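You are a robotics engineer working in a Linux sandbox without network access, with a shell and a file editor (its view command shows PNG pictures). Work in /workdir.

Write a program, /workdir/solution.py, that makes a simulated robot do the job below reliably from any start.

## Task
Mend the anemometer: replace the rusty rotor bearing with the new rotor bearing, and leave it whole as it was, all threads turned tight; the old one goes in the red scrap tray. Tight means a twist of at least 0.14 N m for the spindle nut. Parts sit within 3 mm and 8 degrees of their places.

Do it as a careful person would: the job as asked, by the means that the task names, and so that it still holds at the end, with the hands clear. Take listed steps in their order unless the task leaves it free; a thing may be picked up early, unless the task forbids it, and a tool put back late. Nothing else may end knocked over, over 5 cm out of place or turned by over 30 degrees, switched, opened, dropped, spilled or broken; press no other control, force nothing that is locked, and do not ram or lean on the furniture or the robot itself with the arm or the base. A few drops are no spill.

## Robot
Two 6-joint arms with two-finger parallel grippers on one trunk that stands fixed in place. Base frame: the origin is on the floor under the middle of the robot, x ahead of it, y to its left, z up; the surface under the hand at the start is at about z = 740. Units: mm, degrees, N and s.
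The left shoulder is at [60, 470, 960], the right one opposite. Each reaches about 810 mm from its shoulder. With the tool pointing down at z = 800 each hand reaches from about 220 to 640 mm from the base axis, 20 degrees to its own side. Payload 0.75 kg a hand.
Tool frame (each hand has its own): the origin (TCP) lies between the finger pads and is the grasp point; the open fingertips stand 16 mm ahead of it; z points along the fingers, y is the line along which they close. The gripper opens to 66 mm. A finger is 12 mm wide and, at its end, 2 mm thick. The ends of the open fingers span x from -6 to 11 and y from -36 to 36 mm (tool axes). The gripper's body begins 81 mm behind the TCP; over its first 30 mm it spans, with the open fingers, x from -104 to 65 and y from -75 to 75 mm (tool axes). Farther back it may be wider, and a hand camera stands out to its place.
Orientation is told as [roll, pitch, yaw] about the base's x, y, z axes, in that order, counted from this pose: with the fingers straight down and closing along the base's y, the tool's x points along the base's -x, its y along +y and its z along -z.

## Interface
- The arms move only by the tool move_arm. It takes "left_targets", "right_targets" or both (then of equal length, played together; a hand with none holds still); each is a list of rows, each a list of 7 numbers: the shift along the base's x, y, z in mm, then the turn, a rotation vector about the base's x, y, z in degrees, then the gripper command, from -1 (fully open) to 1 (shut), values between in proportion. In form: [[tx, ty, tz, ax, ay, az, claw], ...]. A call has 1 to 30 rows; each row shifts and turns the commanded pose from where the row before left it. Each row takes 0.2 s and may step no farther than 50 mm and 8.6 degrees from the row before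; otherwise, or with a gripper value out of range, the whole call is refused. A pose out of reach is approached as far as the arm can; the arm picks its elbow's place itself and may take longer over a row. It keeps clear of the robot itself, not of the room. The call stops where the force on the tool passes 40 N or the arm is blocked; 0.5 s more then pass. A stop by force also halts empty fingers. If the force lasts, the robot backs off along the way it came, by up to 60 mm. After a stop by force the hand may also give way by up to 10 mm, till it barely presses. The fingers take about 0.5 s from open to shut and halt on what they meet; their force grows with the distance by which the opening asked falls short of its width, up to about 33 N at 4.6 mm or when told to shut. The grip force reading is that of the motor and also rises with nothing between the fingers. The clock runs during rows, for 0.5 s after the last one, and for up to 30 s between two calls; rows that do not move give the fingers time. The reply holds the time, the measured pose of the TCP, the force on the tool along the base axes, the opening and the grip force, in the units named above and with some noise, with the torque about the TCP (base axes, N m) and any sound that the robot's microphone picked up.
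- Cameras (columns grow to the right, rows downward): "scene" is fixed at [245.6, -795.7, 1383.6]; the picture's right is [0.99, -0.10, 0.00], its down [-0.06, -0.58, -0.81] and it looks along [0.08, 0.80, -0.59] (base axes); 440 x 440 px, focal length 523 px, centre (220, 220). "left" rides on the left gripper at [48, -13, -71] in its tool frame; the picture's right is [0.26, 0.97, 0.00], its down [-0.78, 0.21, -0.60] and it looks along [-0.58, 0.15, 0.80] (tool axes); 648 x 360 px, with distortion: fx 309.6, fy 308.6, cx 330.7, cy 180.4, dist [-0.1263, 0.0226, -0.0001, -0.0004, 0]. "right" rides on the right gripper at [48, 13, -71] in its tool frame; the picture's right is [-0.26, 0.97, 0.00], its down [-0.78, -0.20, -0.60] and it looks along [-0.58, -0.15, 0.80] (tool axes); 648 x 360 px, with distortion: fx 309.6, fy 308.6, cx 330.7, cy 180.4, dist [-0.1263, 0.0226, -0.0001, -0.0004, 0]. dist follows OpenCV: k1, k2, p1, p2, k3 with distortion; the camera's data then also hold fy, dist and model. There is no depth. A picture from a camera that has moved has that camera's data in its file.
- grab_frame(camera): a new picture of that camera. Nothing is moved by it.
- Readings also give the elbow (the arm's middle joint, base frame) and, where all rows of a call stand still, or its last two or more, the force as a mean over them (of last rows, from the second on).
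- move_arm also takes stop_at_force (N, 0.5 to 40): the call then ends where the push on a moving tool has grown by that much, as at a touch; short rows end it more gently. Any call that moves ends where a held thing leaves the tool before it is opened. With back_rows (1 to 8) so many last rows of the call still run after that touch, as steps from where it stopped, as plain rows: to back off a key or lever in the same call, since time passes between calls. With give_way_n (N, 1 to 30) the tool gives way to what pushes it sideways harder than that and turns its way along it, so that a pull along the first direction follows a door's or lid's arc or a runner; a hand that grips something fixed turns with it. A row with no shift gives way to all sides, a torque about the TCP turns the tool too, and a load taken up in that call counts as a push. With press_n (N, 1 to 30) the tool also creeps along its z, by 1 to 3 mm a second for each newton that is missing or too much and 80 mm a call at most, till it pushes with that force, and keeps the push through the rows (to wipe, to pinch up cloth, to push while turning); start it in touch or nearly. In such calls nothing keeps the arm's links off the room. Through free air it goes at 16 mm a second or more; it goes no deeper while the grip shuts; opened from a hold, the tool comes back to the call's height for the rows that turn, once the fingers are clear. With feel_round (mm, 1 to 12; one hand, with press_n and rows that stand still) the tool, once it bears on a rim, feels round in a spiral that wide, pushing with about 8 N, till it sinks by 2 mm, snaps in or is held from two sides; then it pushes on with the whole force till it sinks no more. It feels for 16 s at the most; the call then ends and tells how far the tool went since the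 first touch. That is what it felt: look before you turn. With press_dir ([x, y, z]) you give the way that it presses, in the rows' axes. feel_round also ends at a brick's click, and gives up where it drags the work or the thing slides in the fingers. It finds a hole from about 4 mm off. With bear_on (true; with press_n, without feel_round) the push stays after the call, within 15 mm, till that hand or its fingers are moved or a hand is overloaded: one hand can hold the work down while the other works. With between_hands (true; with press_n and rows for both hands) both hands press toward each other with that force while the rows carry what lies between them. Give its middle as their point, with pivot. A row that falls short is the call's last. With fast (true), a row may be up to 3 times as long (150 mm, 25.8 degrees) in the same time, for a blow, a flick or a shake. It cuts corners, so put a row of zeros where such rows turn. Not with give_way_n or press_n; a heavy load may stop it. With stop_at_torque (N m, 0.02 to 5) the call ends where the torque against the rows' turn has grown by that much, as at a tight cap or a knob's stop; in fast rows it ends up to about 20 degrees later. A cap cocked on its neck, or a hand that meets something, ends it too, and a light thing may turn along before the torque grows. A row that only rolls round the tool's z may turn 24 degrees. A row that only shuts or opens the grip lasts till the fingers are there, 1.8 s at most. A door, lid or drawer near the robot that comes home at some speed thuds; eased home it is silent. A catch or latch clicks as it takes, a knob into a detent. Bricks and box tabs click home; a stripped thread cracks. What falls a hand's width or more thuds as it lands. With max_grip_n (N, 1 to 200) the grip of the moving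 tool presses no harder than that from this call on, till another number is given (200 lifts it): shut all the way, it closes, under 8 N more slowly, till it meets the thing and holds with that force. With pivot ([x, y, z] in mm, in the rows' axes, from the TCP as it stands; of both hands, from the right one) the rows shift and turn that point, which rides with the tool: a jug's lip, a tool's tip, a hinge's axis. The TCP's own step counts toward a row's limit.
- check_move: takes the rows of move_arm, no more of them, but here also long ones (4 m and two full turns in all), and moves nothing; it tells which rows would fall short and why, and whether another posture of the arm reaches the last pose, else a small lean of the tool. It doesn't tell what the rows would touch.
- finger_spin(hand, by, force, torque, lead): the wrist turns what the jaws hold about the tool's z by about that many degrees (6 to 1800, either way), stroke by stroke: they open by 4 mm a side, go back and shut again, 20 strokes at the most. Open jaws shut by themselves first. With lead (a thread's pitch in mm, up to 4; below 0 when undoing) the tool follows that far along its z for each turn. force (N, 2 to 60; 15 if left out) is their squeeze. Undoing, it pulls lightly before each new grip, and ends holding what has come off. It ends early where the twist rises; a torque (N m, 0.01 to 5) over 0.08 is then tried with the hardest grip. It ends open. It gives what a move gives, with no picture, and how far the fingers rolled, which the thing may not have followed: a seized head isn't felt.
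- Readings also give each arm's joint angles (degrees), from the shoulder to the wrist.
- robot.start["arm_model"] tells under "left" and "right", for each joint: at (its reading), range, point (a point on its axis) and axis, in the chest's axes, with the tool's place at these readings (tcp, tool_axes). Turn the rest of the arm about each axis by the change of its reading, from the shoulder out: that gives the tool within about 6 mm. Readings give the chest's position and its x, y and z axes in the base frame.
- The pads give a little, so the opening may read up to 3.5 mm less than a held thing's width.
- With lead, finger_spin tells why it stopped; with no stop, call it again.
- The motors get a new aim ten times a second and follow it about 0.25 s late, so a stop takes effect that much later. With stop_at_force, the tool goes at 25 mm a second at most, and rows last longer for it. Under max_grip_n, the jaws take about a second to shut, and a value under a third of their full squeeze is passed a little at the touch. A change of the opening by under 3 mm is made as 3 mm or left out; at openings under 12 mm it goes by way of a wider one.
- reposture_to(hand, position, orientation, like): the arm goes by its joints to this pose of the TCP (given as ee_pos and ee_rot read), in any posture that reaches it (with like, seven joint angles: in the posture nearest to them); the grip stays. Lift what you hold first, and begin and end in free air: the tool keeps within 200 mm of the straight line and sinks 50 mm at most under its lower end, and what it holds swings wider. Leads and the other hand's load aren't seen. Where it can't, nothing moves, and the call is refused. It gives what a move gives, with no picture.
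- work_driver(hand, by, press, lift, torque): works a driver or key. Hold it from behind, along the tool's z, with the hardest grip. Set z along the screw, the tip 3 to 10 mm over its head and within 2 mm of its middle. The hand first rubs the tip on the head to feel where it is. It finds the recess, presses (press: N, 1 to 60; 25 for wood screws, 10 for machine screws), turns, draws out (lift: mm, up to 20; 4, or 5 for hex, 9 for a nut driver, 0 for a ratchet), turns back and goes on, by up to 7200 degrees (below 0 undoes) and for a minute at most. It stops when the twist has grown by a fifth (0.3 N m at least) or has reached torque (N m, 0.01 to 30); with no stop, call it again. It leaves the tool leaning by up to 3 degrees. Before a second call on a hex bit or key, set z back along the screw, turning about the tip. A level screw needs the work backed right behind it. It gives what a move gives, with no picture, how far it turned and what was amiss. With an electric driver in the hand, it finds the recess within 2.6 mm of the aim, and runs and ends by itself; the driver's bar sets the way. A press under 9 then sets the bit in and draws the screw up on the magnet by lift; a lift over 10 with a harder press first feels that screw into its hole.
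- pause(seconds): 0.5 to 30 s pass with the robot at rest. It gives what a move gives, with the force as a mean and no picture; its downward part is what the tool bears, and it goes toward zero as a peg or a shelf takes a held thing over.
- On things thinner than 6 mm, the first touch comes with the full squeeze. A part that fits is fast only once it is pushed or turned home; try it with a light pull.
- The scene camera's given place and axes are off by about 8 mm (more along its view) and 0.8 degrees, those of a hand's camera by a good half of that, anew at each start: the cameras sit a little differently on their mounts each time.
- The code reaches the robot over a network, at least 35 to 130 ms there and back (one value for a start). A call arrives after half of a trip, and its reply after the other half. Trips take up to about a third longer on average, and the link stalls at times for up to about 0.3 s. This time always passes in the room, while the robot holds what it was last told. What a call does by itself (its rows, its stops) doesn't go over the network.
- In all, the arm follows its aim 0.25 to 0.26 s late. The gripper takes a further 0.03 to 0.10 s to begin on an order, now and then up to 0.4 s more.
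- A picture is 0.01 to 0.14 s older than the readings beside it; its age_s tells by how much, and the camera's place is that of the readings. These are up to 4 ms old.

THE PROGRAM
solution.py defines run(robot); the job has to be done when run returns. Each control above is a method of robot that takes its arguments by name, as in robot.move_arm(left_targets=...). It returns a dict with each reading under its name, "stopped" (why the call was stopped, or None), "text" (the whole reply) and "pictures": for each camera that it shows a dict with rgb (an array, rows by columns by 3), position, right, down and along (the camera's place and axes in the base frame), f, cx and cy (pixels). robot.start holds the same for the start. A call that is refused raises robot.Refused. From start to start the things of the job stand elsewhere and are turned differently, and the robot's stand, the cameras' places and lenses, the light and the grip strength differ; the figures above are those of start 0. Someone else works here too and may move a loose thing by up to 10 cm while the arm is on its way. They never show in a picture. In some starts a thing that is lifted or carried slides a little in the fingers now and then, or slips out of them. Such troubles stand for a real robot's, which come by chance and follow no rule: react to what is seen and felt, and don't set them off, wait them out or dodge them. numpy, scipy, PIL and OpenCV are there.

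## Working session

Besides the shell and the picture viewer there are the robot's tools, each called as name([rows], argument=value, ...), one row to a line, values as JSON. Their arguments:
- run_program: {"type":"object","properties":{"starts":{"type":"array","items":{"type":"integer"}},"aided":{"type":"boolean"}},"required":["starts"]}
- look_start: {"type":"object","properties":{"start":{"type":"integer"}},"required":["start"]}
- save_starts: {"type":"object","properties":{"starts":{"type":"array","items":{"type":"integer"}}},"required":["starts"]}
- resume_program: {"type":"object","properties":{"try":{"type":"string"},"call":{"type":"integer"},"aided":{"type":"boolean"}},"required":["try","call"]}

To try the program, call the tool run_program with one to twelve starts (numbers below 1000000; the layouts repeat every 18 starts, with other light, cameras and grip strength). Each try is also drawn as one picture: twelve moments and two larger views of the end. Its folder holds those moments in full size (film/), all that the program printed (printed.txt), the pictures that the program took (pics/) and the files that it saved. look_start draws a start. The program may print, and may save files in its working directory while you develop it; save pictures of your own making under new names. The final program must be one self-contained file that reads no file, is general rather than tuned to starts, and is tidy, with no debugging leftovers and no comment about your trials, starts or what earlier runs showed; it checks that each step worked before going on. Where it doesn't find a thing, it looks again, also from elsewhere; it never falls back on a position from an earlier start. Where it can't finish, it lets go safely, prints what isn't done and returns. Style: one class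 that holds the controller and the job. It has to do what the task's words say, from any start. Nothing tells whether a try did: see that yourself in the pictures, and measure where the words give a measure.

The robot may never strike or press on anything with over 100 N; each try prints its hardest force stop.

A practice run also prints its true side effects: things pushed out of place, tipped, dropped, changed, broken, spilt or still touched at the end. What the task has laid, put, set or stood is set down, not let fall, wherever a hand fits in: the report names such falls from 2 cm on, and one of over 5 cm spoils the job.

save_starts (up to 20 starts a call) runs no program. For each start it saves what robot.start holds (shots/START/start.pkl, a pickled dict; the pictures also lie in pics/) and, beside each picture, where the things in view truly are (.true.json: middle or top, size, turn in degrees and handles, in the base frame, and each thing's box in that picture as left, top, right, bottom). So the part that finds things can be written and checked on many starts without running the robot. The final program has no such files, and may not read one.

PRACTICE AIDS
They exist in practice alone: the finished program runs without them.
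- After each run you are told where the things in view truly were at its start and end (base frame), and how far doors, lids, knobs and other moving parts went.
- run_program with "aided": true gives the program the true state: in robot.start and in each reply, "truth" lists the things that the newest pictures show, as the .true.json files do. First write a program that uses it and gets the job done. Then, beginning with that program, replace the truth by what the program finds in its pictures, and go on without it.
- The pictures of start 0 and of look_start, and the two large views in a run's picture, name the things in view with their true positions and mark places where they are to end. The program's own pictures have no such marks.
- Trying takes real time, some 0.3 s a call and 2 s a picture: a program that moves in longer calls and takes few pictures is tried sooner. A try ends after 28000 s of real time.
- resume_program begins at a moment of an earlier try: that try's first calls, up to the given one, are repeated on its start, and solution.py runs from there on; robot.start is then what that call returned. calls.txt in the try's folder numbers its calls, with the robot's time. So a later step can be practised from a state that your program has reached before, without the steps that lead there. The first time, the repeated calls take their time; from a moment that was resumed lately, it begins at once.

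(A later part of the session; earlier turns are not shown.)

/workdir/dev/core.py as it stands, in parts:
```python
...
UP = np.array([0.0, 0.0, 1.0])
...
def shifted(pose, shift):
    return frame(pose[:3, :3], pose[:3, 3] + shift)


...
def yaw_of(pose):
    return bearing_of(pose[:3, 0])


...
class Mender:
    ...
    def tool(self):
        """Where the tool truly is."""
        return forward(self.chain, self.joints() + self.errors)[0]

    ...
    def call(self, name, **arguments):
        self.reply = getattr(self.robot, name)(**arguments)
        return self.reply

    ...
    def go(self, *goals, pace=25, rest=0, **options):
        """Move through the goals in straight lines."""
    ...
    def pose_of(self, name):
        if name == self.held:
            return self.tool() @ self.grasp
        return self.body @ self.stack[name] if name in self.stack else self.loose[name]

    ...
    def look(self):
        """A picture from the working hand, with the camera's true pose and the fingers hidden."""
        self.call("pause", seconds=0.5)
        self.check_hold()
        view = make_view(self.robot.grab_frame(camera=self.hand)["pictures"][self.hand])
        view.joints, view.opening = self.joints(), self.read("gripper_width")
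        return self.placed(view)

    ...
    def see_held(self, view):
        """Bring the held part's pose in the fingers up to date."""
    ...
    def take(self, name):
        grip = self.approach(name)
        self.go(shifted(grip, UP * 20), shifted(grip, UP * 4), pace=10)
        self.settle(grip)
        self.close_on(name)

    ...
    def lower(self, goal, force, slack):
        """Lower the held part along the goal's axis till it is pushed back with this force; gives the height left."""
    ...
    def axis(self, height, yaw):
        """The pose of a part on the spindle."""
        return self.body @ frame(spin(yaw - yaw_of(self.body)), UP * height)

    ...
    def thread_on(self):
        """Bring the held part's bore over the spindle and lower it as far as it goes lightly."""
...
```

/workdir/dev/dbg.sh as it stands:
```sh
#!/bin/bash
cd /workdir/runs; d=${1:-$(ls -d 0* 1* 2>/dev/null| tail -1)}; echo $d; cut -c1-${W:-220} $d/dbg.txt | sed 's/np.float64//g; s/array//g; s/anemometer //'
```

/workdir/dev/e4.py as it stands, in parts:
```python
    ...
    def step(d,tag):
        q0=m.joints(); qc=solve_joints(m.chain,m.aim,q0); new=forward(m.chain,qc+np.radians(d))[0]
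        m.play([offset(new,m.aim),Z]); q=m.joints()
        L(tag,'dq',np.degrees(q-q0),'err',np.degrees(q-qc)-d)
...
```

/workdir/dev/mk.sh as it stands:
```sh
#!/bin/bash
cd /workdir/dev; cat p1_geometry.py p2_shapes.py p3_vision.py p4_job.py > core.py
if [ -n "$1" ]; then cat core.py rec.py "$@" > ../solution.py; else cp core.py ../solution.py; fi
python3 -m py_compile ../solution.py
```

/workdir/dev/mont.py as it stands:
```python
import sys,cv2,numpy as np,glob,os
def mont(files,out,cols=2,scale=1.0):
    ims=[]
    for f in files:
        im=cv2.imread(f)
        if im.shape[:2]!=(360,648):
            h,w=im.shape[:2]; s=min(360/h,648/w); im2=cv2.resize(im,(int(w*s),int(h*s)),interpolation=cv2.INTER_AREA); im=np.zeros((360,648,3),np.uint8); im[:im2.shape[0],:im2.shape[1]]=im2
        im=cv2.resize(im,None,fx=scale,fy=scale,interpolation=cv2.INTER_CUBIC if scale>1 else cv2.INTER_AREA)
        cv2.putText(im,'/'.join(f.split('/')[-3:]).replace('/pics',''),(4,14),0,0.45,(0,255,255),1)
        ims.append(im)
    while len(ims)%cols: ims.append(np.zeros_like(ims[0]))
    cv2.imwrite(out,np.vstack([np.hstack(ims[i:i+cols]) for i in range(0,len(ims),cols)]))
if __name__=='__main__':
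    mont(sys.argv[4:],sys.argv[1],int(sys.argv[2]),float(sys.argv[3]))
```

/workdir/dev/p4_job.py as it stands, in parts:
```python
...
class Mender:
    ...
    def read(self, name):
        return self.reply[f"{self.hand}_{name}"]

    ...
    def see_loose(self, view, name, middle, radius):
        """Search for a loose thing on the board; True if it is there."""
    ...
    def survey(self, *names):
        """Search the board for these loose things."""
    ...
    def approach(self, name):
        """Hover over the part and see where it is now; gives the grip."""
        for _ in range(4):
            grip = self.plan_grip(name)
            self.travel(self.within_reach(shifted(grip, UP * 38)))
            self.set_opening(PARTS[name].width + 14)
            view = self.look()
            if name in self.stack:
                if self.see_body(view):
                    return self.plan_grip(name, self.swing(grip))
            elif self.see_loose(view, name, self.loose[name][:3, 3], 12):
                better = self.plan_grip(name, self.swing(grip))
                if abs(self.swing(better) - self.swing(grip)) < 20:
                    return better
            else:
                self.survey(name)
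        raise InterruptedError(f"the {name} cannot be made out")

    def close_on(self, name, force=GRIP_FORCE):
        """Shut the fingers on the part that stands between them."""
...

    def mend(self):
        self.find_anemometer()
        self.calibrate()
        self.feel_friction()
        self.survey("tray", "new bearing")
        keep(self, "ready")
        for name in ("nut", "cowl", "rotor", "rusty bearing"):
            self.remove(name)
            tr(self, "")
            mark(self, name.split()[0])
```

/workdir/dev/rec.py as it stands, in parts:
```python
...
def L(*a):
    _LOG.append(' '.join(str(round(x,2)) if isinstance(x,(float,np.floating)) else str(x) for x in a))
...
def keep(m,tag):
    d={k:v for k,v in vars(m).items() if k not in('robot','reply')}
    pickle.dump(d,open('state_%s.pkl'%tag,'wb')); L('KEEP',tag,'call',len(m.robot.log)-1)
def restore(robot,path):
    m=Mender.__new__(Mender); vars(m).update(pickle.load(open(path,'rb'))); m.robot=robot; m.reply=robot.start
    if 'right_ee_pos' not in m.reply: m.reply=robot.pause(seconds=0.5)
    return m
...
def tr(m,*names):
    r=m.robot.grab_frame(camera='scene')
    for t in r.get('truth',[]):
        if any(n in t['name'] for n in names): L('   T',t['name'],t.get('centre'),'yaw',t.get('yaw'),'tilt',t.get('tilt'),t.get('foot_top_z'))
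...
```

```bash
cd /workdir/dev; W=150 ./dbg.sh | grep -v "^cal\|   T \|settle" | sed 's/  */ /g' | head -230
```

```text
021_start3
found 0.87 [464.92 -72.91 750. ] 0.43
res [-0. 0.05 -0.14 -1.89 -0.59 -0.98] [ 4.83 -2.65 5.06 -0.07 0.5 0.25] [457.17 -65.09 750.65] rotor 30.03
friction [-1.7 -0.8 -1.4 -2.5 1.6 2.5 1.6 1.1]
 loose tray 280 ((0.89), (1.0), ([ 22.2 , -176.45, -2.32]))
 loose new bearing 280 ((0.84), (1.0), ([-109.08, -108.78, -0.34]))
KEEP ready call 40
 grip nut clearance 71.1 swing 0.0
 body 0.9 0.74 [-0.35 0.05 -0.1 -0.06 0.1 -0.03]
 grip nut clearance 71.39 swing -0.0
 stroke 111.04 rose 1.3 [6.6 7.9 0.4] [-0.04 0.26 -0.05]
 stroke 112.08 rose 0.9 [-2.7 -3.5 -6.8] [-0.08 -0.02 -0.03]
 stroke 113.12 rose 1.43 [7. 7.8 3.7] [-0.23 0.12 -0.01]
 stroke 114.17 rose 0.43 [5.9 5.7 5.4] [-0.17 0.14 -0.01]
 stroke 115.21 rose 1.28 [-6.4 -6.3 -0.3] [ 0.19 -0.07 -0.05]
 stroke 116.25 rose 0.69 [1.4 1.9 3.6] [-0.13 0.22 -0.02]
 stroke 117.29 rose 0.81 [-1.4 -0.1 0.8] [ 0.11 -0.05 -0.01]
 nudge 2.5 h 117.06 miss [-0.62 0.36 -0.05 -0.02] F [-1.4 -0.1 0.8]
 nudge 2.5 h 117.16 miss [-0.53 0.46 -0.04 -0.03] F [-1.4 -0.2 -3.4]
 nudge 2.5 h 117.83 miss [ 0.57 1.45 0.25 -0.36] F [-8.3 -8.6 -9.3]
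 held nut 0.92 0.6 [-0.16 0.02 0.23 0.38 -2.53 0. ] [ 1.09 -0.02 18.44]
 body 0.82 0.55 [-0.27 -0.46 1.43 1.08 -0.9 -0.17]
 nut lifts 2.08 lift 1.43 pull 8.83
 nudge -2.5 h 118.54 miss [ 1.6 2.16 -0.51 1.72] F [ -9.8 -9.1 -10.4]
 nudge -2.5 h 118.44 miss [ 1.51 2.07 -0.52 1.73] F [-5.7 -4.3 -7.3]
 nudge -2.5 h 117.87 miss [ 0.32 1.31 -0.68 1.99] F [-7.6 -7.7 -6.7]
 stroke 118 rose 0.41 [7.9 8.6 1.2] [-0.07 0.17 -0.02]
 nudge 2.5 h 117.7 miss [-0.74 0.32 -0.01 0.22] F [7.9 8.6 1.2]
 nudge 2.5 h 117.71 miss [-0.25 0.7 0.02 0.19] F [ 5.3 5. -2.3]
 nudge 2.5 h 118.5 miss [-0.11 0.86 0.12 0.13] F [ 2.8 1.9 -3.6]
 nudge 2.5 h 119.98 miss [ 0.69 1.83 0.3 -0.13] F [ 2.3 1.1 -2.9]
 held nut 0.9 0.61 [-0.33 0.03 0.46 -0.17 -2.71 0. ] [ 0.49 -0.03 20.97]
 body 0.88 0.56 [-0.13 -0.37 0.41 0.48 -0.37 -0.03]
 nut lifts 5.69 lift 0.41 pull 1.93
 held nut 0.9 0.61 [-0. -0.02 -0.02 -0.05 -0.01 0. ] [ 0.49 -0.02 20.99]
 body 0.89 0.56 [-0.05 -0.34 0.53 0.53 -0.39 -0.06]
 nudge 5 h 123.5 miss [ 1.24 1.55 -0.13 2.43] F [-1.3 -1.5 -3.1]
 held nut 0.93 0.61 [ 0.04 -0.01 0.05 -0.07 -0.05 0. ] [ 0.53 -0. 20.94]
 body 0.86 0.6 [ 0.21 -0.06 -0.06 0.52 -0.41 -0.11]
 lift -0.06 pull -0.17 tight False
 held nut 0.99 0.61 [0.03 0.02 0.19 0.22 0.21 0. ] [ 0.55 -0.03 20.75]
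 nudge -6.0 h 22.03 miss [-2.52 -1.14 -0.67 0.77] F [0.4 0.6 1.9]
 nudge -6.0 h 14.43 miss [-1.94 -0.25 -0.81 0.8 ] F [0. 0.8 0.8]
 nudge -3.95 h 7.9 miss [-1.54 0.35 -0.53 0.6 ] F [-0.5 0.1 1.3]
 nudge -2.5 h 4.92 miss [-1.74 -0.16 -0.7 0.73] F [0.2 0.8 2. ]
 nudge -2.5 h 3.01 miss [-1.83 -0.37 -0.71 0.73] F [0.2 0.2 1.8]
 nudge -2.5 h 0.11 miss [-1.68 -0.32 -0.79 0.68] F [1.2 0.7 1.2]
 lowered -0.39 7.37
KEEP nut call 132
 grip cowl clearance 70.21 swing 0.0
 body 0.87 0.66 [-0.07 0.04 -0.73 0.55 -0.13 0.09]
 grip cowl clearance 70.06 swing 0.0
 held cowl 0.88 0.76 [-0.05 0.08 0.07 0. -0.19 0. ] [ 1.34 -0.08 17.24]
 body 0.79 0.55 [-0.06 -0.01 -0.03 0.49 -0.04 -0.02]
 nudge 3 h 96.29 miss [ 0.05 0.95 0.13 -0.13] F [9.7 8.8 0.6]
 nudge 3 h 96.8 miss [ 0.29 0.83 0.14 -0. ] F [ 5.8 6.7 -1.5]
 nudge 3 h 97.3 miss [ 0.42 0.96 0.2 -0.07] F [ 3.8 4.7 -4.7]
 held cowl 0.87 0.76 [-0.02 0.01 -0.03 0.03 0.09 -0. ] [ 1.32 -0.09 17.27]
 body 0.78 0.55 [-0.07 -0.16 0.15 0.59 -0.15 0.02]
 lift 0.15 pull 4.13 tight False
 nudge 3 h 99.97 miss [0.58 0.95 0.17 0.02] F [ 3.8 4.4 -5.7]
 nudge 5 h 105.06 miss [ 0.54 0.73 0.3 -0.1 ] F [ 1.1 1.1 -3.3]
 nudge 5 h 109.77 miss [ 0.45 1.04 0.39 -0.19] F [ 1. 0.4 -2.9]
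 nudge 5 h 112.67 miss [ 0.53 0.94 0.31 -0.11] F [ 3.5 2.9 -4.4]
 held cowl 0.92 0.76 [-0.01 0.01 0.01 -0.01 0.07 0. ] [ 1.31 -0.1 17.26]
 body 0.8 0.56 [ 0.1 -0.22 0.09 0.64 -0.2 0.08]
 lift 0.09 pull 2.83 tight False
 nudge 5 h 118.88 miss [ 0.54 1.27 0.32 -0.13] F [ 3.6 3.1 -4.4]
 nudge 5 h 125.78 miss [ 0.31 0.64 0.26 -0.07] F [-0.8 -1. -2.8]
 held cowl 0.83 0.76 [-0.08 0.03 -0.11 0. 0.07 -0. ] [ 1.23 -0.13 17.37]
 nudge -6.0 h 12.4 miss [-1.11 2.54 -0.33 0.07] F [1.3 0.1 1.9]
 nudge -4.1 h 8.21 miss [-0.25 1.49 -0.31 0.15] F [ 1.7 -0.3 2.6]
 nudge -2.5 h 3.1 miss [ 0.53 1.5 -0.2 -0.09] F [-1.3 -1. 1.3]
 nudge -2.5 h 1.81 miss [ 0.35 1.25 -0.24 0.12] F [-0.4 -0.3 1.2]
 nudge -2.5 h 0.1 miss [ 0.5 1.14 -0.27 0.03] F [ 0.9 -0.2 2.3]
 lowered -0.39 4.37
KEEP cowl call 172
 grip rotor clearance 105.68 swing 43.89
 body 0.78 0.62 [ 0.63 -0.29 0.29 0.41 -0.55 -0.03]
 grip rotor clearance 104.9 swing 43.95
 held rotor 0.71 0.3 [-0.21 0.14 -0.53 -0.01 0.05 -0.09] [ 2.3 -0.15 23.39]
 body 0.83 0.33 [-0.46 -0.29 0.49 -0.1 -0.24 0.03]
 nudge 3 h 75.08 miss [ 0.73 0.19 0.04 -0.01] F [-6.1 -6.2 0.1]
 nudge 3 h 76.57 miss [ 0.77 -0.1 0.05 -0.1 ] F [-6.8 -6.8 -1.7]
 held rotor 0.74 0.3 [ 0.02 0.01 0.02 -0.03 -0.05 -0.01] [ 2.32 -0.16 23.37]
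 body 0.82 0.36 [-0.19 0.14 -0.06 -0.02 -0.2 0.07]
 lift -0.06 pull -0.27 tight False
 nudge 3 h 78.49 miss [ 0.99 0.07 0.2 -0.23] F [-4.3 -5.2 -1.3]
 nudge 3 h 80.19 miss [ 0.79 0.22 0.29 -0.23] F [-4.1 -4.6 -2.5]
 nudge 3 h 82.19 miss [ 0.82 0.22 0.3 -0.33] F [-3.4 -3.2 -2.8]
 nudge 5 h 84.59 miss [ 0.92 0.06 0.39 -0.33] F [-3. -2.6 -2.8]
 held rotor 0.82 0.3 [-0.01 0.01 0.03 0.04 0.1 0.02] [ 2.31 -0.17 23.34]
 body 0.87 0.35 [-0.04 0.2 -0.3 0.13 -0.6 0.13]
 lift -0.3 pull 1.43 tight False
 nudge 5 h 85.62 miss [ 1.39 0.5 0.4 -0.49] F [ 7.6 7.4 -3. ]
 nudge 5 h 91.42 miss [ 0.98 0.31 0.41 -0.5 ] F [-0.5 -0.8 -3.5]
 nudge 5 h 95.82 miss [ 1.02 0.16 0.5 -0.59] F [-0.2 -0.8 -3.8]
 nudge 5 h 96.32 miss [ 1.14 0.31 0.59 -0.58] F [ 4.2 3.6 -4.8]
 held rotor 0.79 0.3 [-0.06 0.02 -0.07 -0. 0.1 0.05] [ 2.25 -0.19 23.41]
 body 0.93 0.38 [ 0.1 -0.08 -0.21 -0.03 -0.53 0.22]
 lift -0.21 pull 2.93 tight False
 nudge 5 h 103.65 miss [ 0.95 0.26 0.5 -0.69] F [-0.3 0.1 -4.5]
 nudge 5 h 108.75 miss [ 1.28 0.6 0.61 -0.8 ] F [-1.2 -0.9 -4.3]
 nudge 5 h 115.35 miss [ 1. 0.12 0.59 -0.79] F [-3.9 -3.8 -3.5]
 held rotor 0.85 0.3 [ 0.04 -0.02 0.03 0.01 -0.12 -0.04] [ 2.3 -0.17 23.38]
 body 0.91 0.41 [ 0.01 0.09 -0.05 0.05 -0.45 0.05]
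 lift -0.05 pull 1.03 tight False
 nudge 5 h 119.37 miss [ 1.38 0.4 0.8 -0.87] F [-2.1 -2.6 -2.6]
 nudge 5 h 124.19 miss [ 0.7 0.4 0.8 -0.68] F [-1.1 -2.7 -3. ]
 held rotor 0.8 0.3 [ 0.01 -0.01 0.08 0.04 0.03 0.02] [ 2.31 -0.16 23.3 ]
 nudge -6.0 h 30.16 miss [-0.88 0.95 -0.09 0.64] F [1.3 2.2 1.7]
 nudge -6.0 h 23.94 miss [-1.24 0.86 -0.11 0.63] F [0.5 0.2 2.6]
 nudge -2.56 h 16.12 miss [0.53 1.69 0.11 0.05] F [-0.3 -0.7 1.7]
 nudge -2.5 h 14.63 miss [-0.28 0.88 -0.03 0.32] F [1.3 0.9 1.6]
 nudge -2.5 h 11.01 miss [ 0.44 0.92 -0.12 0.11] F [ 0.1 -0.7 2.6]
 nudge -2.5 h 9.91 miss [ 0.18 0.49 -0.12 0.24] F [ 0.4 -0.6 3.7]
 lowered -1.29 12.07
KEEP rotor call 222
 grip rusty bearing clearance 62.0 swing 0.0
 body 0.88 0.75 [-0.14 0.53 -0.22 0.43 -0.39 0.14]
 grip rusty bearing clearance 60.49 swing 0.0
 held rusty bearing 0.79 0.77 [-0.23 0.04 -0.29 0.24 -0.09 -0. ] [ 1.8 -0.04 20.98]
 body 0.8 0.52 [ 0.24 0.13 -0.16 0.35 -0.38 -0.11]
 nudge 3 h 61.87 miss [0.38 0.57 0.23 0.12] F [2. 1. 5.5]
 nudge 3 h 61.87 miss [0.38 0.57 0.23 0.12] F [-0.5 -0.9 2.7]
 nudge 3 h 61.87 miss [0.47 0.57 0.23 0.11] F [-1.5 -1.6 -1.2]
 held rusty bearing 0.79 0.77 [-0.08 0.03 -0.02 0.13 0.42 -0. ] [ 1.72 -0.07 21. ]
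 body 0.75 0.53 [-0.18 -0.05 0.1 0.44 -0.47 -0.01]
 lift 0.1 pull 5.23 tight True
 twist 4.68 h 66.26 F [-6.5 -7.6 -7.4] [ 0.1 -0.15 0.1 ]
 held rusty bearing 0.78 0.77 [-0.44 0.02 -0.1 0.11 0.41 -0. ] [ 1.28 -0.09 21.09]
 body 0.75 0.53 [-0.34 -0.07 0.59 -0.16 -0.4 -0.12]
 lift 0.59 pull 6.43 tight True
 twist 3.1 h 68.05 F [ 1.8 1.5 -3.2] [ 0.09 0. -0.11]
 held rusty bearing 0.79 0.77 [-0.1 -0.01 -0. 0.07 0.39 -0. ] [ 1.19 -0.08 21.09]
 body 0.87 0.51 [ 0. 0.09 0.33 -0.06 0.17 0.14]
 lift 0.33 pull 2.03 tight True
 twist 5.33 h 71.03 F [-6.8 -6.8 -8.6] [ 0.2 -0.08 0.02]
 held rusty bearing 0.8 0.77 [-0.22 0.02 -0.03 -0.01 0.52 -0. ] [ 0.97 -0.1 21.12]
 body 0.81 0.52 [ 0. -0.06 0.11 0.52 -0.31 0.03]
 lift 0.11 pull 7.53 tight True
 twist 3.51 h 73.19 F [ 5. 3. -5.8] [ 0.03 -0.07 -0.12]
 held rusty bearing 0.8 0.77 [-0.11 -0.02 -0.1 -0.01 0.19 -0. ] [ 0.85 -0.08 21.22]
 body 0.86 0.51 [-0.09 0.06 0.33 -0.07 0.08 0.07]
 lift 0.33 pull 4.13 tight True
 twist 4.77 h 77.01 F [-6.9 -8.7 -9.8] [ 0.17 -0.07 0.05]
 nudge 0 h 77.01 miss [2.15 1.63 0.02 0.73] F [-6.9 -8.7 -9.8]
 held rusty bearing 0.82 0.76 [-0.56 0.02 -0.16 0.17 -0.12 -0. ] [ 0.28 -0.1 21.35]
 body 0.77 0.52 [-0.32 0.14 1.42 0.47 -0.04 -0.3 ]
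 lift 1.42 pull 7.53 tight True
 twist 0.89 h 81.75 F [ 2.8 3.4 -3.8] [-0.06 0.16 -0.1 ]
 held rusty bearing 0.83 0.77 [-0.05 0.02 -0.12 0.1 -0.12 -0. ] [ 0.23 -0.12 21.47]
 body 0.94 0.49 [-0.05 0.04 0.21 -0.07 0.26 0.09]
 lift 0.21 pull 1.23 tight True
 twist 5.59 h 84.14 F [-8.1 -7.8 -9.6] [ 0.08 -0.07 0.08]
 held rusty bearing 0.82 0.76 [-0.24 0.04 -0.05 0.02 -0.89 -0. ] [-0.01 -0.16 21.51]
 body 0.81 0.5 [-0.11 0.23 0.73 -0.54 0.29 -0.19]
 lift 0.73 pull 7.93 tight True
 twist 2.08 h 86.58 F [ 2.6 1.7 -4.5] [ 0. 0.11 -0.08]
 held rusty bearing 0.8 0.76 [-0.02 0.01 -0.08 -0.02 -0.09 -0. ] [-0.03 -0.18 21.59]
 body 0.83 0.49 [ 0.42 -0.13 -0.02 -0.03 0.31 0.13]
 lift -0.02 pull 4.13 tight True
 twist 5.47 h 91.51 F [ 2.2 0.5 -5.4] [-0.08 0.18 0.08]
 held rusty bearing 0.83 0.76 [ 0.02 -0.01 0.02 -0.02 -0.09 -0. ] [-0.01 -0.17 21.58]
 body 0.92 0.49 [ 0.05 0.11 0.23 -0.27 0.28 0.03]
 lift 0.23 pull 3.53 tight True
 twist 5.28 h 98.33 F [5.8 5. 1.6] [-0.1 0.24 -0.09]
 held rusty bearing 0.85 0.77 [-0.06 -0.05 -1.46 -0.08 -1.03 -0. ] [-0.09 -0.14 23.04]
 body 0.94 0.49 [ 0.08 0.2 0.16 -0.16 0.26 0.1 ]
 lift 0.16 pull -2.47 tight True
 twist 5.69 h 101.87 F [-10.2 -11.2 -10.3] [ 0.08 -0.1 0.08]
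 held rusty bearing 0.88 0.77 [ 0. -0. -0.05 -0.07 0. -0. ] [-0.08 -0.14 23.08]
 body 0.8 0.5 [-0.15 0.16 0.76 -0.62 0.67 -0.16]
 lift 0.76 pull 8.23 tight True
 twist 1.86 h 105.11 F [-11.1 -10. -9.3] [ 0.13 -0.1 -0.08]
 held rusty bearing 0.97 0.77 [ 0.02 -0.01 -0.03 -0.03 -0.2 -0. ] [-0.06 -0.13 23.11]
 body 0.93 0.5 [ 0.06 0.29 0.55 -0.25 0.45 0.18]
 lift 0.55 pull 7.83 tight True
 twist 2.49 h 106.6 F [7.2 6.8 2.6] [-0.13 0.19 0.06]
 held rusty bearing 0.92 0.77 [-0.05 -0.01 -0.02 -0.01 0.16 -0. ] [-0.11 -0.12 23.13]
 body 0.93 0.53 [ 0.14 0.36 0.07 -0.09 0.27 0. ]
 lift 0.07 pull -3.37 tight True
 twist 5.86 h 116.48 F [-3.4 -2.4 -0.3] [-0.11 0.18 -0.02]
 held rusty bearing 0.9 0.77 [ 0.04 -0. 0. 0.01 -0.12 -0. ] [-0.07 -0.12 23.12]
 body 0.93 0.54 [ 0.23 0.33 0.02 -0.36 0.3 -0.05]
 lift 0.02 pull -0.97 tight True
 twist 5.96 h 123.9 F [-5.3 -5.2 -3.2] [ 0.08 -0.11 0.02]
 nudge 0 h 123.9 miss [-2.2 -2.37 1.35 -0.58] F [-5.3 -5.2 -3.2]
 held rusty bearing 0.9 0.77 [ 0.62 0.01 -0.01 -0.05 -3.22 -0. ] [ 0.56 -0.13 23.13]
 body 0.93 0.55 [ 0.3 0.01 0.01 -0.26 0.32 0.05]
 lift 0.01 pull -2.87 tight True
 twist 5.98 h 126.91 F [8.5 6.8 0.1] [-0.17 0.06 0.02]
 held rusty bearing 0.88 0.76 [-0. -0.01 -0. -0. -0.02 -0. ] [ 0.56 -0.12 23.14]
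 body 0.94 0.57 [ 0.44 0.06 -0.09 -0.29 0.33 -0.01]
 lift -0.09 pull -2.07 tight True
 nudge 5 h 126.9 miss [-1.42 -1.82 3.11 -2.52] F [6.6 6.8 0.5]
 held rusty bearing 0.88 0.76 [ 0.01 -0.01 0.02 -0.01 -0.07 -0. ] [ 0.57 -0.12 23.12]
 body 0.93 0.56 [ 0.23 0.23 0.08 -0.24 0.32 -0.06]
 lift 0.08 pull -1.37 tight True
 nudge 5 h 125.07 miss [-0.09 -0.57 2.1 -1.65] F [ 9.4 9.1 -0.2]
 held rusty bearing 0.88 0.76 [ 0.01 -0. 0.01 0.03 0.03 -0. ] [ 0.58 -0.12 23.1 ]
 body 0.94 0.58 [ 0.4 0.55 -0.17 -0.21 0.17 -0.15]
 lift -0.17 pull -1.37 tight True
 held rusty bearing 0.72 0.76 [ 0.22 -0.03 -0.08 -0.04 -0.76 -0. ] [ 0.8 -0.09 23.17]
 loose tray 15 ((0.84), (0.48), ([ 22.24, -176.31, -1.75]))
 nudge -6.0 h 30.29 miss [-0.39 -1.14 -0.65 1.71] F [1.8 1.4 1.6]
 nudge -6.0 h 22.88 miss [-0.66 -1.52 -0.66 1.7 ] F [-0.2 0.4 1.9]
 nudge -6.0 h 17.06 miss [-1.08 -1.52 -0.6 1.6 ] F [0.3 0.7 0.9]
 nudge -4.3 h 10.84 miss [-0.61 -1.25 -0.52 1.48] F [-0.9 -0.4 1.1]
 nudge -2.6 h 7.45 miss [-1.07 -1.88 -0.7 1.69] F [1.2 1.5 0.9]
 nudge -2.5 h 4.64 miss [-0.92 -1.56 -0.63 1.58] F [0.4 1.2 1.6]
 lowered 2.01 3.57
KEEP rusty call 326
```

```bash
cd /workdir/dev; cat > e8.py <<'EOF'
def mark(m,tag): m.call('pause',seconds=0.5); keep(m,tag)
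def job(robot):
    m=restore(robot,'/workdir/runs/021_start3/state_rusty.pkl')
    m.take('new bearing'); m.go(shifted(m.tool(),UP*40)); m.see_held(m.look()); mark(m,'held')
    left=m.thread_on(); tr(m,'new','body'); mark(m,'touch'); m.look()
    for f in (10,16,22,28):
        if left<1: break
        left=m.lower(m.axis(62,yaw_of(m.pose_of('new bearing'))),f,1.0); tr(m,'new','body')
    m.look(); mark(m,'down')
EOF
./mk.sh e8.py
```

```text
(no output)
```

resume_program(try="021_start3", call=326, aided=true)

```text
start 3: the program ran to its end; ended at 450 s after 8 calls; force stops 0; side effects: none; picture: runs/022_start3/film.png
truly, at the start (base frame, mm): new rotor bearing middle [341.0, -169.0, 757.0], turned 69.0 degrees; cup rotor middle [447.0, -79.0, 836.0], turned -90.0 degrees; rain cowl middle [450.0, -60.0, 853.0], turned -90.0 degrees; spindle nut middle [450.0, -60.0, 870.0], turned -90.0 degrees; rusty rotor bearing middle [450.0, -60.0, 819.0], turned -90.0 degrees; red scrap tray inside top [472.0, -237.0, 754.0], turned -94.0 degrees; scrap tray middle [472.0, -237.0, 764.0], turned -94.0 degrees; anemometer body middle [450.0, -60.0, 811.0], turned -90.0 degrees; anemometer kit board middle [420.0, -60.0, 749.0], turned -90.0 degrees; anemometer leaflet middle [698.0, -155.0, 873.0], turned -90.0 degrees
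truly, at the end (base frame, mm): new rotor bearing middle [288.0, -185.0, 757.0], turned 68.0 degrees; cup rotor middle [363.0, -342.0, 771.0], turned -137.0 degrees; rain cowl middle [529.0, -361.0, 757.0], turned -63.0 degrees; spindle nut middle [301.0, -99.0, 760.0], turned 40.0 degrees; rusty rotor bearing middle [472.0, -235.0, 761.0], turned -154.0 degrees; red scrap tray inside top [472.0, -237.0, 754.0], turned -94.0 degrees; anemometer kit board middle [420.0, -60.0, 749.0], turned -90.0 degrees; scrap tray middle [472.0, -237.0, 764.0], turned -94.0 degrees; anemometer body middle [450.0, -59.0, 811.0], turned -91.0 degrees; anemometer leaflet middle [698.0, -155.0, 873.0], turned -90.0 degrees
Traceback (most recent call last):
  File "solution.py", line 1376, in run
    try: job(robot)
         ~~~^^^^^^^
  File "solution.py", line 1394, in job
    m.take('new bearing'); m.go(shifted(m.tool(),UP*40)); m.see_held(m.look()); mark(m,'held')
    ~~~~~~^^^^^^^^^^^^^^^
  File "solution.py", line 1095, in take
    self.close_on(name)
    ~~~~~~~~~~~~~^^^^^^
  File "solution.py", line 1082, in close_on
    raise InterruptedError(f"the fingers did not close on the {name}")
InterruptedError: the fingers did not close on the new bearing
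```

```bash
cd /workdir/dev; W=150 ./dbg.sh | sed 's/  */ /g' | head -150
```

```text
022_start3
 grip new bearing clearance 30.73 swing 0.0
 loose new bearing 12 ((0.87), (1.0), ([-108.68, -108.82, -0.52]))
 grip new bearing clearance 30.49 swing 0.0
 settle [-0.19 0. -7.45] [-0.07 0.24 0.2 ] [0.5 0.8 1.9]
 settle [ 0.07 0.07 -0.43] [0.05 0.09 0.18] [0. 0. 2.4]
Traceback (most recent call last):
 File "solution.py", line 1376, in run
 try: job(robot)
 ~~~^^^^^^^
 File "solution.py", line 1394, in job
 m.take('new bearing'); m.go(shifted(m.tool(),UP*40)); m.see_held(m.look()); mark(m,'held')
 ~~~~~~^^^^^^^^^^^^^^^
 File "solution.py", line 1095, in take
 self.close_on(name)
 ~~~~~~~~~~~~~^^^^^^
 File "solution.py", line 1082, in close_on
 raise InterruptedError(f"the fingers did not close on the {name}")
InterruptedError: the fingers did not close on the new bearing
```

```bash
cd /workdir/dev; python3 - <<'EOF'
s=open('p4_job.py').read()
s=s.replace('''            else:
                self.survey(name)
        raise InterruptedError(f"the {name} cannot be made out")
''','''            elif not self.see_loose(view, name, self.loose[name][:3, 3], 120):
                self.survey(name)
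        raise InterruptedError(f"the {name} cannot be made out")
''')
s=s.replace('''    def mend(self):
''','''    def insist(self, step, *arguments):
        """Do a step, beginning it anew after each setback."""
        for _ in range(5):
            try:
                return step(*arguments)
            except InterruptedError as setback:
                reason = str(setback)
                L("SETBACK", reason)
        raise RuntimeError(reason)

    def mend(self):
''')
open('p4_job.py','w').write(s)
EOF
sed -i "s/m.take('new bearing');/m.insist(m.take,'new bearing');/" e8.py; ./mk.sh e8.py
```

```text
(no output)
```

resume_program(try="021_start3", call=326, aided=true)

```text
start 3: the program ran to its end; ended at 511 s after 65 calls; force stops 0; side effects: anemometer base is still touched; anemometer bearing is still touched; picture: runs/023_start3/film.png
truly, at the start (base frame, mm): new rotor bearing middle [341.0, -169.0, 757.0], turned 69.0 degrees; cup rotor middle [447.0, -79.0, 836.0], turned -90.0 degrees; rain cowl middle [450.0, -60.0, 853.0], turned -90.0 degrees; spindle nut middle [450.0, -60.0, 870.0], turned -90.0 degrees; rusty rotor bearing middle [450.0, -60.0, 819.0], turned -90.0 degrees; red scrap tray inside top [472.0, -237.0, 754.0], turned -94.0 degrees; scrap tray middle [472.0, -237.0, 764.0], turned -94.0 degrees; anemometer body middle [450.0, -60.0, 811.0], turned -90.0 degrees; anemometer kit board middle [420.0, -60.0, 749.0], turned -90.0 degrees; anemometer leaflet middle [698.0, -155.0, 873.0], turned -90.0 degrees
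truly, at the end (base frame, mm): new rotor bearing middle [451.0, -58.0, 862.0], turned 76.0 degrees; cup rotor middle [363.0, -342.0, 771.0], turned -137.0 degrees; rain cowl middle [529.0, -361.0, 757.0], turned -63.0 degrees; spindle nut middle [301.0, -99.0, 760.0], turned 40.0 degrees; rusty rotor bearing middle [472.0, -235.0, 761.0], turned -154.0 degrees; red scrap tray inside top [472.0, -237.0, 754.0], turned -94.0 degrees; anemometer body middle [451.0, -59.0, 811.0], turned -91.0 degrees; anemometer kit board middle [420.0, -60.0, 749.0], turned -90.0 degrees; scrap tray middle [472.0, -237.0, 764.0], turned -94.0 degrees; anemometer leaflet middle [698.0, -155.0, 873.0], turned -90.0 degrees
```

```bash
cd /workdir/dev; W=150 ./dbg.sh | sed 's/  */ /g' | head -150
```

```text
023_start3
 grip new bearing clearance 30.73 swing 0.0
 loose new bearing 12 ((0.88), (1.0), ([-108.79, -109.08, -0.58]))
 grip new bearing clearance 30.4 swing 0.0
 settle [ 0.43 0.15 -6.49] [-0.22 0.1 0.38] [0.8 0.1 1.2]
 settle [ 0.77 0.22 -0.87] [-0.17 0.02 0.36] [ 0.9 -0.5 1.4]
SETBACK the fingers did not close on the new bearing
 grip new bearing clearance 30.4 swing 0.0
 loose new bearing 12 None
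 loose new bearing 120 None
 loose new bearing 280 ((0.9), (1.0), ([-162.05, -124.8 , -1.36]))
 grip new bearing clearance 45.86 swing 0.0
 loose new bearing 12 ((0.91), (1.0), ([-161.94, -124.67, -0.41]))
 grip new bearing clearance 45.85 swing 0.0
 settle [ 0.99 1.7 -2.87] [-0.08 -0.37 0.13] [0.2 0. 2.8]
 settle [1.61 2.4 0.76] [ 0.22 -0.64 0.13] [-1.9 -1.6 1.8]
 settle [-0.1 1.25 0.62] [ 0.32 -0.21 0.32] [-3.5 -3.8 1.7]
 settle [-0.5 0.44 1.32] [ 0.32 -0.21 0.32] [-3.2 -3.3 1.5]
 held new bearing 0.82 0.76 [ 0.34 -0.05 0.31 0.27 -0.18 -0. ] [ 2.29 0.05 17.8 ]
KEEP held call 26
 held new bearing 0.79 0.76 [ 0.03 0.03 0.11 0.09 0.11 -0. ] [ 2.32 0.02 17.7 ]
 body 0.92 0.63 [ 0.76 0.4 -0.49 -0.09 0.1 -0.3 ]
 settle [ -1.11 -6.66 -19.23] [-0.7 0.41 -0.48] [-6.5 -3.3 0. ]
 settle [ 0.8 -2.64 5.86] [-0.01 -0. -0.34] [ 9.5 11. 3.6]
 settle [-0.73 1.94 5.76] [ 0.41 -0.43 -0.01] [-0.5 0. -2.4]
 settle [-1.37 1.3 -2.04] [ 0.27 -0.29 0.03] [-2.4 -3.3 -3. ]
 settle [-1.82 1.5 1.55] [ 0.28 -0.14 -0. ] [10. 9.5 0.3]
 settle [-0.23 1.38 3.66] [ 0.46 -0.33 -0.01] [11.7 11.1 -0.8]
 settle [ 0.6 -0.61 0.54] [-0.22 0.35 -0.15] [ 6.8 7.1 -0.8]
 settle [ 0.95 -0.95 0.26] [-0.36 0.21 -0.14] [ 2.9 2.3 -3. ]
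 settle [ 0.82 -0.38 -4.66] [-0.14 0.28 -0.11] [-3.5 -4. -3.2]
 settle [ 0.37 -0.27 -4.84] [-0.23 0.22 -0.11] [0.5 0.7 0. ]
 nudge -6.0 h 131.95 miss [-0.96 -1.3 -0.56 0.56] F [3.8 4.5 1. ]
 nudge -6.0 h 121.35 miss [ 1.61 1.17 -0. -0.01] F [-5.8 -4.9 -2.5]
 nudge -6.0 h 122.65 miss [-0.21 -0.56 -0.43 0.42] F [-3. -3.3 1.3]
 lowered 57.95 5.77
 T new rotor bearing [451.0, -58.0, 877.0] yaw 64.0 tilt 5 [868.0, 885.0]
 T body [450.0, -59.0, 811.0] yaw -91.0 tilt 0 [750.0, 871.0]
KEEP touch call 44
 nudge -6.0 h 119.74 miss [-0.79 -1.49 -0.77 0.62] F [2.7 2.6 8.3]
 nudge -6.0 h 115.14 miss [-0.65 -0.95 -0.71 0.56] F [-1.5 -2.1 6.4]
 lowered 51.14 11.67
 T new rotor bearing [451.0, -59.0, 871.0] yaw 65.0 tilt 7 [862.0, 880.0]
 T body [450.0, -59.0, 811.0] yaw -91.0 tilt 0 [750.0, 871.0]
 nudge -6.0 h 113.14 miss [-1.41 -1.52 -0.92 0.77] F [ 0.1 0.4 13.4]
 nudge -6.0 h 104.84 miss [-1.73 -1.87 -0.99 0.84] F [ 0. -1. 6.9]
 nudge -6.0 h 102.04 miss [-1.65 -2.1 -1.06 0.9 ] F [ 3.8 4.7 11.9]
 nudge -6.0 h 97.83 miss [-1.88 -2.25 -1.22 1.05] F [0.3 2. 9.3]
 nudge -6.0 h 95.24 miss [-1.78 -1.86 -1.21 1.05] F [ 4. 4.7 12.3]
 nudge -6.0 h 84.14 miss [ 1.05 0.94 -0.17 0.26] F [-4.7 -4. 7.4]
 nudge -6.0 h 81.04 miss [ 0.88 0.77 -0.11 0.2 ] F [ 0. -0.7 9.2]
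 nudge -2.62 h 67.23 miss [ 2.08 1.71 0.09 -0.01] F [-2.6 -0.8 2.2]
 nudge -2.5 h 63.93 miss [ 2.04 2.07 0.31 -0.24] F [-2.2 -2.5 4.7]
 nudge -2.5 h 60.83 miss [ 2.08 2.04 0.72 -0.64] F [-10.2 -11. 6.6]
 nudge -2.5 h 60.93 miss [ 1.99 1.96 0.79 -0.72] F [-12.2 -13.3 9.2]
 nudge -2.5 h 61.14 miss [ 1.64 1.63 1.02 -0.93] F [-16.9 -17.5 13.5]
 lowered -0.95 16.27
 T new rotor bearing [451.0, -59.0, 862.0] yaw 76.0 tilt 6 [853.0, 870.0]
 T body [450.0, -59.0, 811.0] yaw -91.0 tilt 0 [750.0, 872.0]
KEEP down call 65
```

```bash
cd /workdir/dev; W=150 ./dbg.sh 012_start3 | sed 's/  */ /g' | head -64; ls ../runs/023_start3/pics; python3 mont.py /workdir/pics/m.png 2 1.2 $(ls ../runs/023_start3/pics/*right.png | tail -4)
```

```text
012_start3
[46.53 52.73 33.52 -0. 93.72 1.4 ]
j1 +1 dq [-0. 0.28 0.57 0.01 -0.35 -0. ] err [ 0.12 0.62 0.52 -0.05 0.21 0.11]
j1 +1 dq [ 0.01 0.3 -0.14 0. -0.1 -0.08] err [ 0.13 0.42 0.38 -0.05 0.11 0.02]
j1 +1 dq [-0.03 0.33 0.17 0.01 -0.15 -0.03] err [ 0.1 0.25 0.55 -0.04 -0.04 -0.01]
j1 +1 dq [-0.02 0.55 0.4 0.01 -0.44 -0.11] err [ 0.08 0.3 0.96 -0.04 -0.48 -0.12]
j1 +1 dq [-0. 0.65 -0.45 0.01 0.47 -0. ] err [ 0.08 0.45 0.51 -0.02 -0.01 -0.12]
j1 -1 dq [ 0.01 0.16 -1.1 0. 0.94 0.01] err [ 0.09 1.11 -0.59 -0.02 0.93 -0.12]
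j1 -1 dq [-0.05 0.12 -0.97 -0.02 0.25 -0.15] err [ 0.04 1.73 -1.56 -0.04 1.17 -0.26]
j1 -1 dq [-0.05 -0.06 0.28 0.1 -0.21 0.06] err [-0.01 2.17 -1.28 0.06 0.96 -0.21]
j1 -1 dq [ 0. -0.5 1.59 -0.1 -0.99 -0.01] err [-0.01 2.17 0.31 -0.03 -0.02 -0.21]
j1 -1 dq [ 0.01 -0.52 0.17 -0.1 -0.06 0.01] err [ 0.01 2.15 0.48 -0.14 -0.08 -0.2 ]
j1 -1 dq [-0. -0.13 0.04 -0. 0.1 -0. ] err [ 0. 2.52 0.52 -0.14 0.02 -0.21]
j1 -1 dq [ 0.04 -0.75 -0.31 -0.01 0.16 0.13] err [ 0.04 2.28 0.2 -0.16 0.18 -0.08]
j1 +1 dq [-0.04 -0.09 0.46 0.11 -0.06 -0.03] err [-0. 1.69 0.65 -0.05 0.12 -0.11]
j1 +1 dq [ 0.03 0.04 0.32 0. -0.38 0.02] err [ 0.02 1.23 0.96 -0.05 -0.25 -0.09]
j1 +1 dq [-0.01 -0. -0.09 0. 0.2 -0.01] err [ 0.01 0.73 0.87 -0.04 -0.05 -0.1 ]
j2 +1 dq [0. 0. 0.23 0.01 0.15 0. ] err [ 0.01 0.73 0.6 -0.04 0.1 -0.1 ]
j2 +1 dq [ 0.01 -0.04 0.35 0. -0.09 0.01] err [ 0.02 0.68 0.45 -0.03 0.02 -0.08]
j2 +1 dq [-0.01 0.11 0.13 0.01 0.36 -0.01] err [ 0.02 0.79 0.08 -0.02 0.37 -0.09]
j2 +1 dq [-0.03 -0.08 1.43 0.01 -0.94 -0.03] err [-0.01 0.72 1.02 -0.01 -0.56 -0.12]
j2 +1 dq [ 0.04 0.07 -0.02 0.01 0.33 0.04] err [ 0.03 0.79 0.49 -0. -0.23 -0.08]
j2 -1 dq [-0.02 -0.03 -0.12 0. 0.27 -0.02] err [ 0.01 0.75 0.87 0. 0.04 -0.1 ]
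j2 -1 dq [-0.03 0.02 -0.08 -0.11 -0.04 -0.04] err [-0.02 0.77 1.29 -0.11 0. -0.13]
j2 -1 dq [ 0.03 0.01 -0.66 0.09 -0.15 0.03] err [ 0.01 0.78 1.12 -0.02 -0.15 -0.1 ]
j2 -1 dq [-0.02 0.12 -1.4 0.08 0.26 -0.02] err [-0.02 0.9 0.22 0.06 0.12 -0.12]
j2 -1 dq [ 0.03 0.09 -0.87 -0.01 0.46 0.03] err [ 0.01 0.99 -0.15 0.05 0.58 -0.09]
j2 -1 dq [-0.02 0.41 -1.33 -0.01 0.26 -0.02] err [-0.01 1.4 -0.98 0.04 0.84 -0.11]
j2 -1 dq [-0. 0.03 -0.03 -0. -0.01 -0. ] err [-0.01 1.43 -0.51 0.04 0.83 -0.11]
j2 +1 dq [-0.01 -0.08 1.83 0.01 -1.15 -0.01] err [-0.01 1.35 0.82 0.05 -0.32 -0.12]
j2 +1 dq [-0. 0. 0.54 -0.09 0.05 -0. ] err [-0.01 1.35 0.85 -0.04 -0.27 -0.12]
j2 +1 dq [-0.03 -0.05 0.78 0.01 -0.13 -0.03] err [-0.04 1.3 1.13 -0.03 -0.39 -0.15]
j4 +1 dq [ 0.02 -0.02 -0.44 0.01 0.98 0.02] err [-0.02 1.28 0.69 -0.02 0.28 -0.13]
j4 +1 dq [ 0. -0.02 0.1 -0. -0.08 -0. ] err [-0.02 1.26 0.78 -0.02 -0.1 -0.13]
j4 +1 dq [-0.01 0.03 0.02 0.01 0.46 -0.01] err [-0.03 1.29 0.8 -0.01 0.06 -0.14]
j4 +1 dq [ 0. -0.06 0.09 -0. -0.11 0. ] err [-0.03 1.23 0.89 -0.01 -0.35 -0.14]
j4 +1 dq [ 0.03 0.05 -0.16 0.01 0.39 0.03] err [-0. 1.28 0.73 -0. -0.27 -0.11]
j4 -1 dq [ 0. 0.01 -0.69 -0. 0.57 0. ] err [-0. 1.29 0.04 -0. 0.61 -0.11]
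j4 -1 dq [-0.01 -0.01 -0.26 -0.01 -0.22 -0.01] err [-0.01 1.28 -0.22 -0.01 0.69 -0.12]
j4 -1 dq [ 0. -0. 0.01 -0.11 -0.43 -0.01] err [-0.01 1.28 -0.21 -0.12 0.56 -0.13]
j4 -1 dq [-0.01 -0.03 0.34 0.09 -0.8 -0. ] err [-0.02 1.24 0.13 -0.03 0.06 -0.13]
j4 -1 dq [ 0. 0.03 -0.05 -0. 0.04 0. ] err [-0.02 1.27 0.08 -0.03 0.4 -0.13]
j4 -1 dq [ 0.02 0.03 -0.28 -0. -0.17 0.02] err [-0. 1.3 -0.2 -0.04 0.53 -0.11]
j4 -1 dq [-0.05 0.1 -0.59 0.08 -0. -0.04] err [-0.05 1.4 -0.79 0.05 0.82 -0.15]
j4 +1 dq [ 0.06 0.03 1.18 -0.08 -0.71 0.05] err [ 0.01 1.43 0.39 -0.04 -0.18 -0.1 ]
j4 +1 dq [-0.01 -0.06 -0.13 0.01 0.5 -0.01] err [-0. 1.37 0.25 -0.03 0.02 -0.11]
j4 +1 dq [0. 0. 0. 0. 0. 0.] err [-0. 1.37 0.25 -0.03 -0.28 -0.11]
j0 +1 dq [-0.03 -0.04 0.07 0.09 -0.02 -0.03] err [-0.15 1.33 0.32 0.06 -0.3 -0.14]
j0 +1 dq [ 0.01 -0.07 0.12 0. -0.04 0.01] err [-0.27 1.26 0.44 0.06 -0.34 -0.13]
j0 +1 dq [ 0.12 0.08 -0.14 -0.08 0.34 0.22] err [-0.26 1.33 0.3 -0.02 0. 0.09]
j0 +1 dq [ 0.04 0.01 -0.95 0.08 0.64 -0.25] err [-0.34 1.35 -0.65 0.06 0.64 -0.16]
j0 +1 dq [ 0.12 -0.03 0.12 0. -0.06 0.02] err [-0.34 1.32 -0.53 0.06 0.58 -0.14]
j0 -1 dq [ 0. 0. 0.01 -0. -0.01 -0. ] err [-0.22 1.32 -0.52 0.06 0.57 -0.14]
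j0 -1 dq [ 0.01 0.05 -0.07 0. 0.09 -0.09] err [-0.09 1.37 -0.59 0.06 0.65 -0.23]
j0 -1 dq [-0.04 0. 0.02 -0. -0.01 -0.14] err [-0.02 1.37 -0.57 0.06 0.64 -0.37]
j0 -1 dq [-0.19 -0.01 1.33 0.01 -0.81 0.11] err [-0.09 1.36 0.76 0.07 -0.18 -0.27]
j0 -1 dq [-0.01 -0.02 0.13 0. -0.12 -0.01] err [ 0.02 1.34 0.89 0.07 -0.29 -0.28]
j0 -1 dq [-0.11 -0.06 0.11 -0. -0.03 -0.01] err [ 0.03 1.28 1. 0.07 -0.33 -0.29]
j0 -1 dq [ 0.01 -0.01 0. -0.19 0.01 0.3 ] err [ 0.16 1.27 1. -0.12 -0.32 0.01]
j0 +1 dq [-0. -0. -0.01 0. 0.01 0.09] err [ 0.04 1.27 0.99 -0.11 -0.31 0.11]
j0 +1 dq [-0.01 -0.07 0.09 0.09 -0.1 -0.11] err [-0.09 1.2 1.08 -0.02 -0.4 0. ]
j0 +1 dq [-0.01 0. -0.07 -0. 0.05 -0.01] err [-0.22 1.2 1.01 -0.02 -0.36 -0.01]
373_right.json
373_right.png
380_right.json
380_right.png
383_right.json
383_right.png
387_right.json
387_right.png
395_right.json
395_right.png
399_right.json
399_right.png
414_scene.json
414_scene.png
417_right.json
417_right.png
420_scene.json
420_scene.png
433_scene.json
433_scene.png
435_right.json
435_right.png
```

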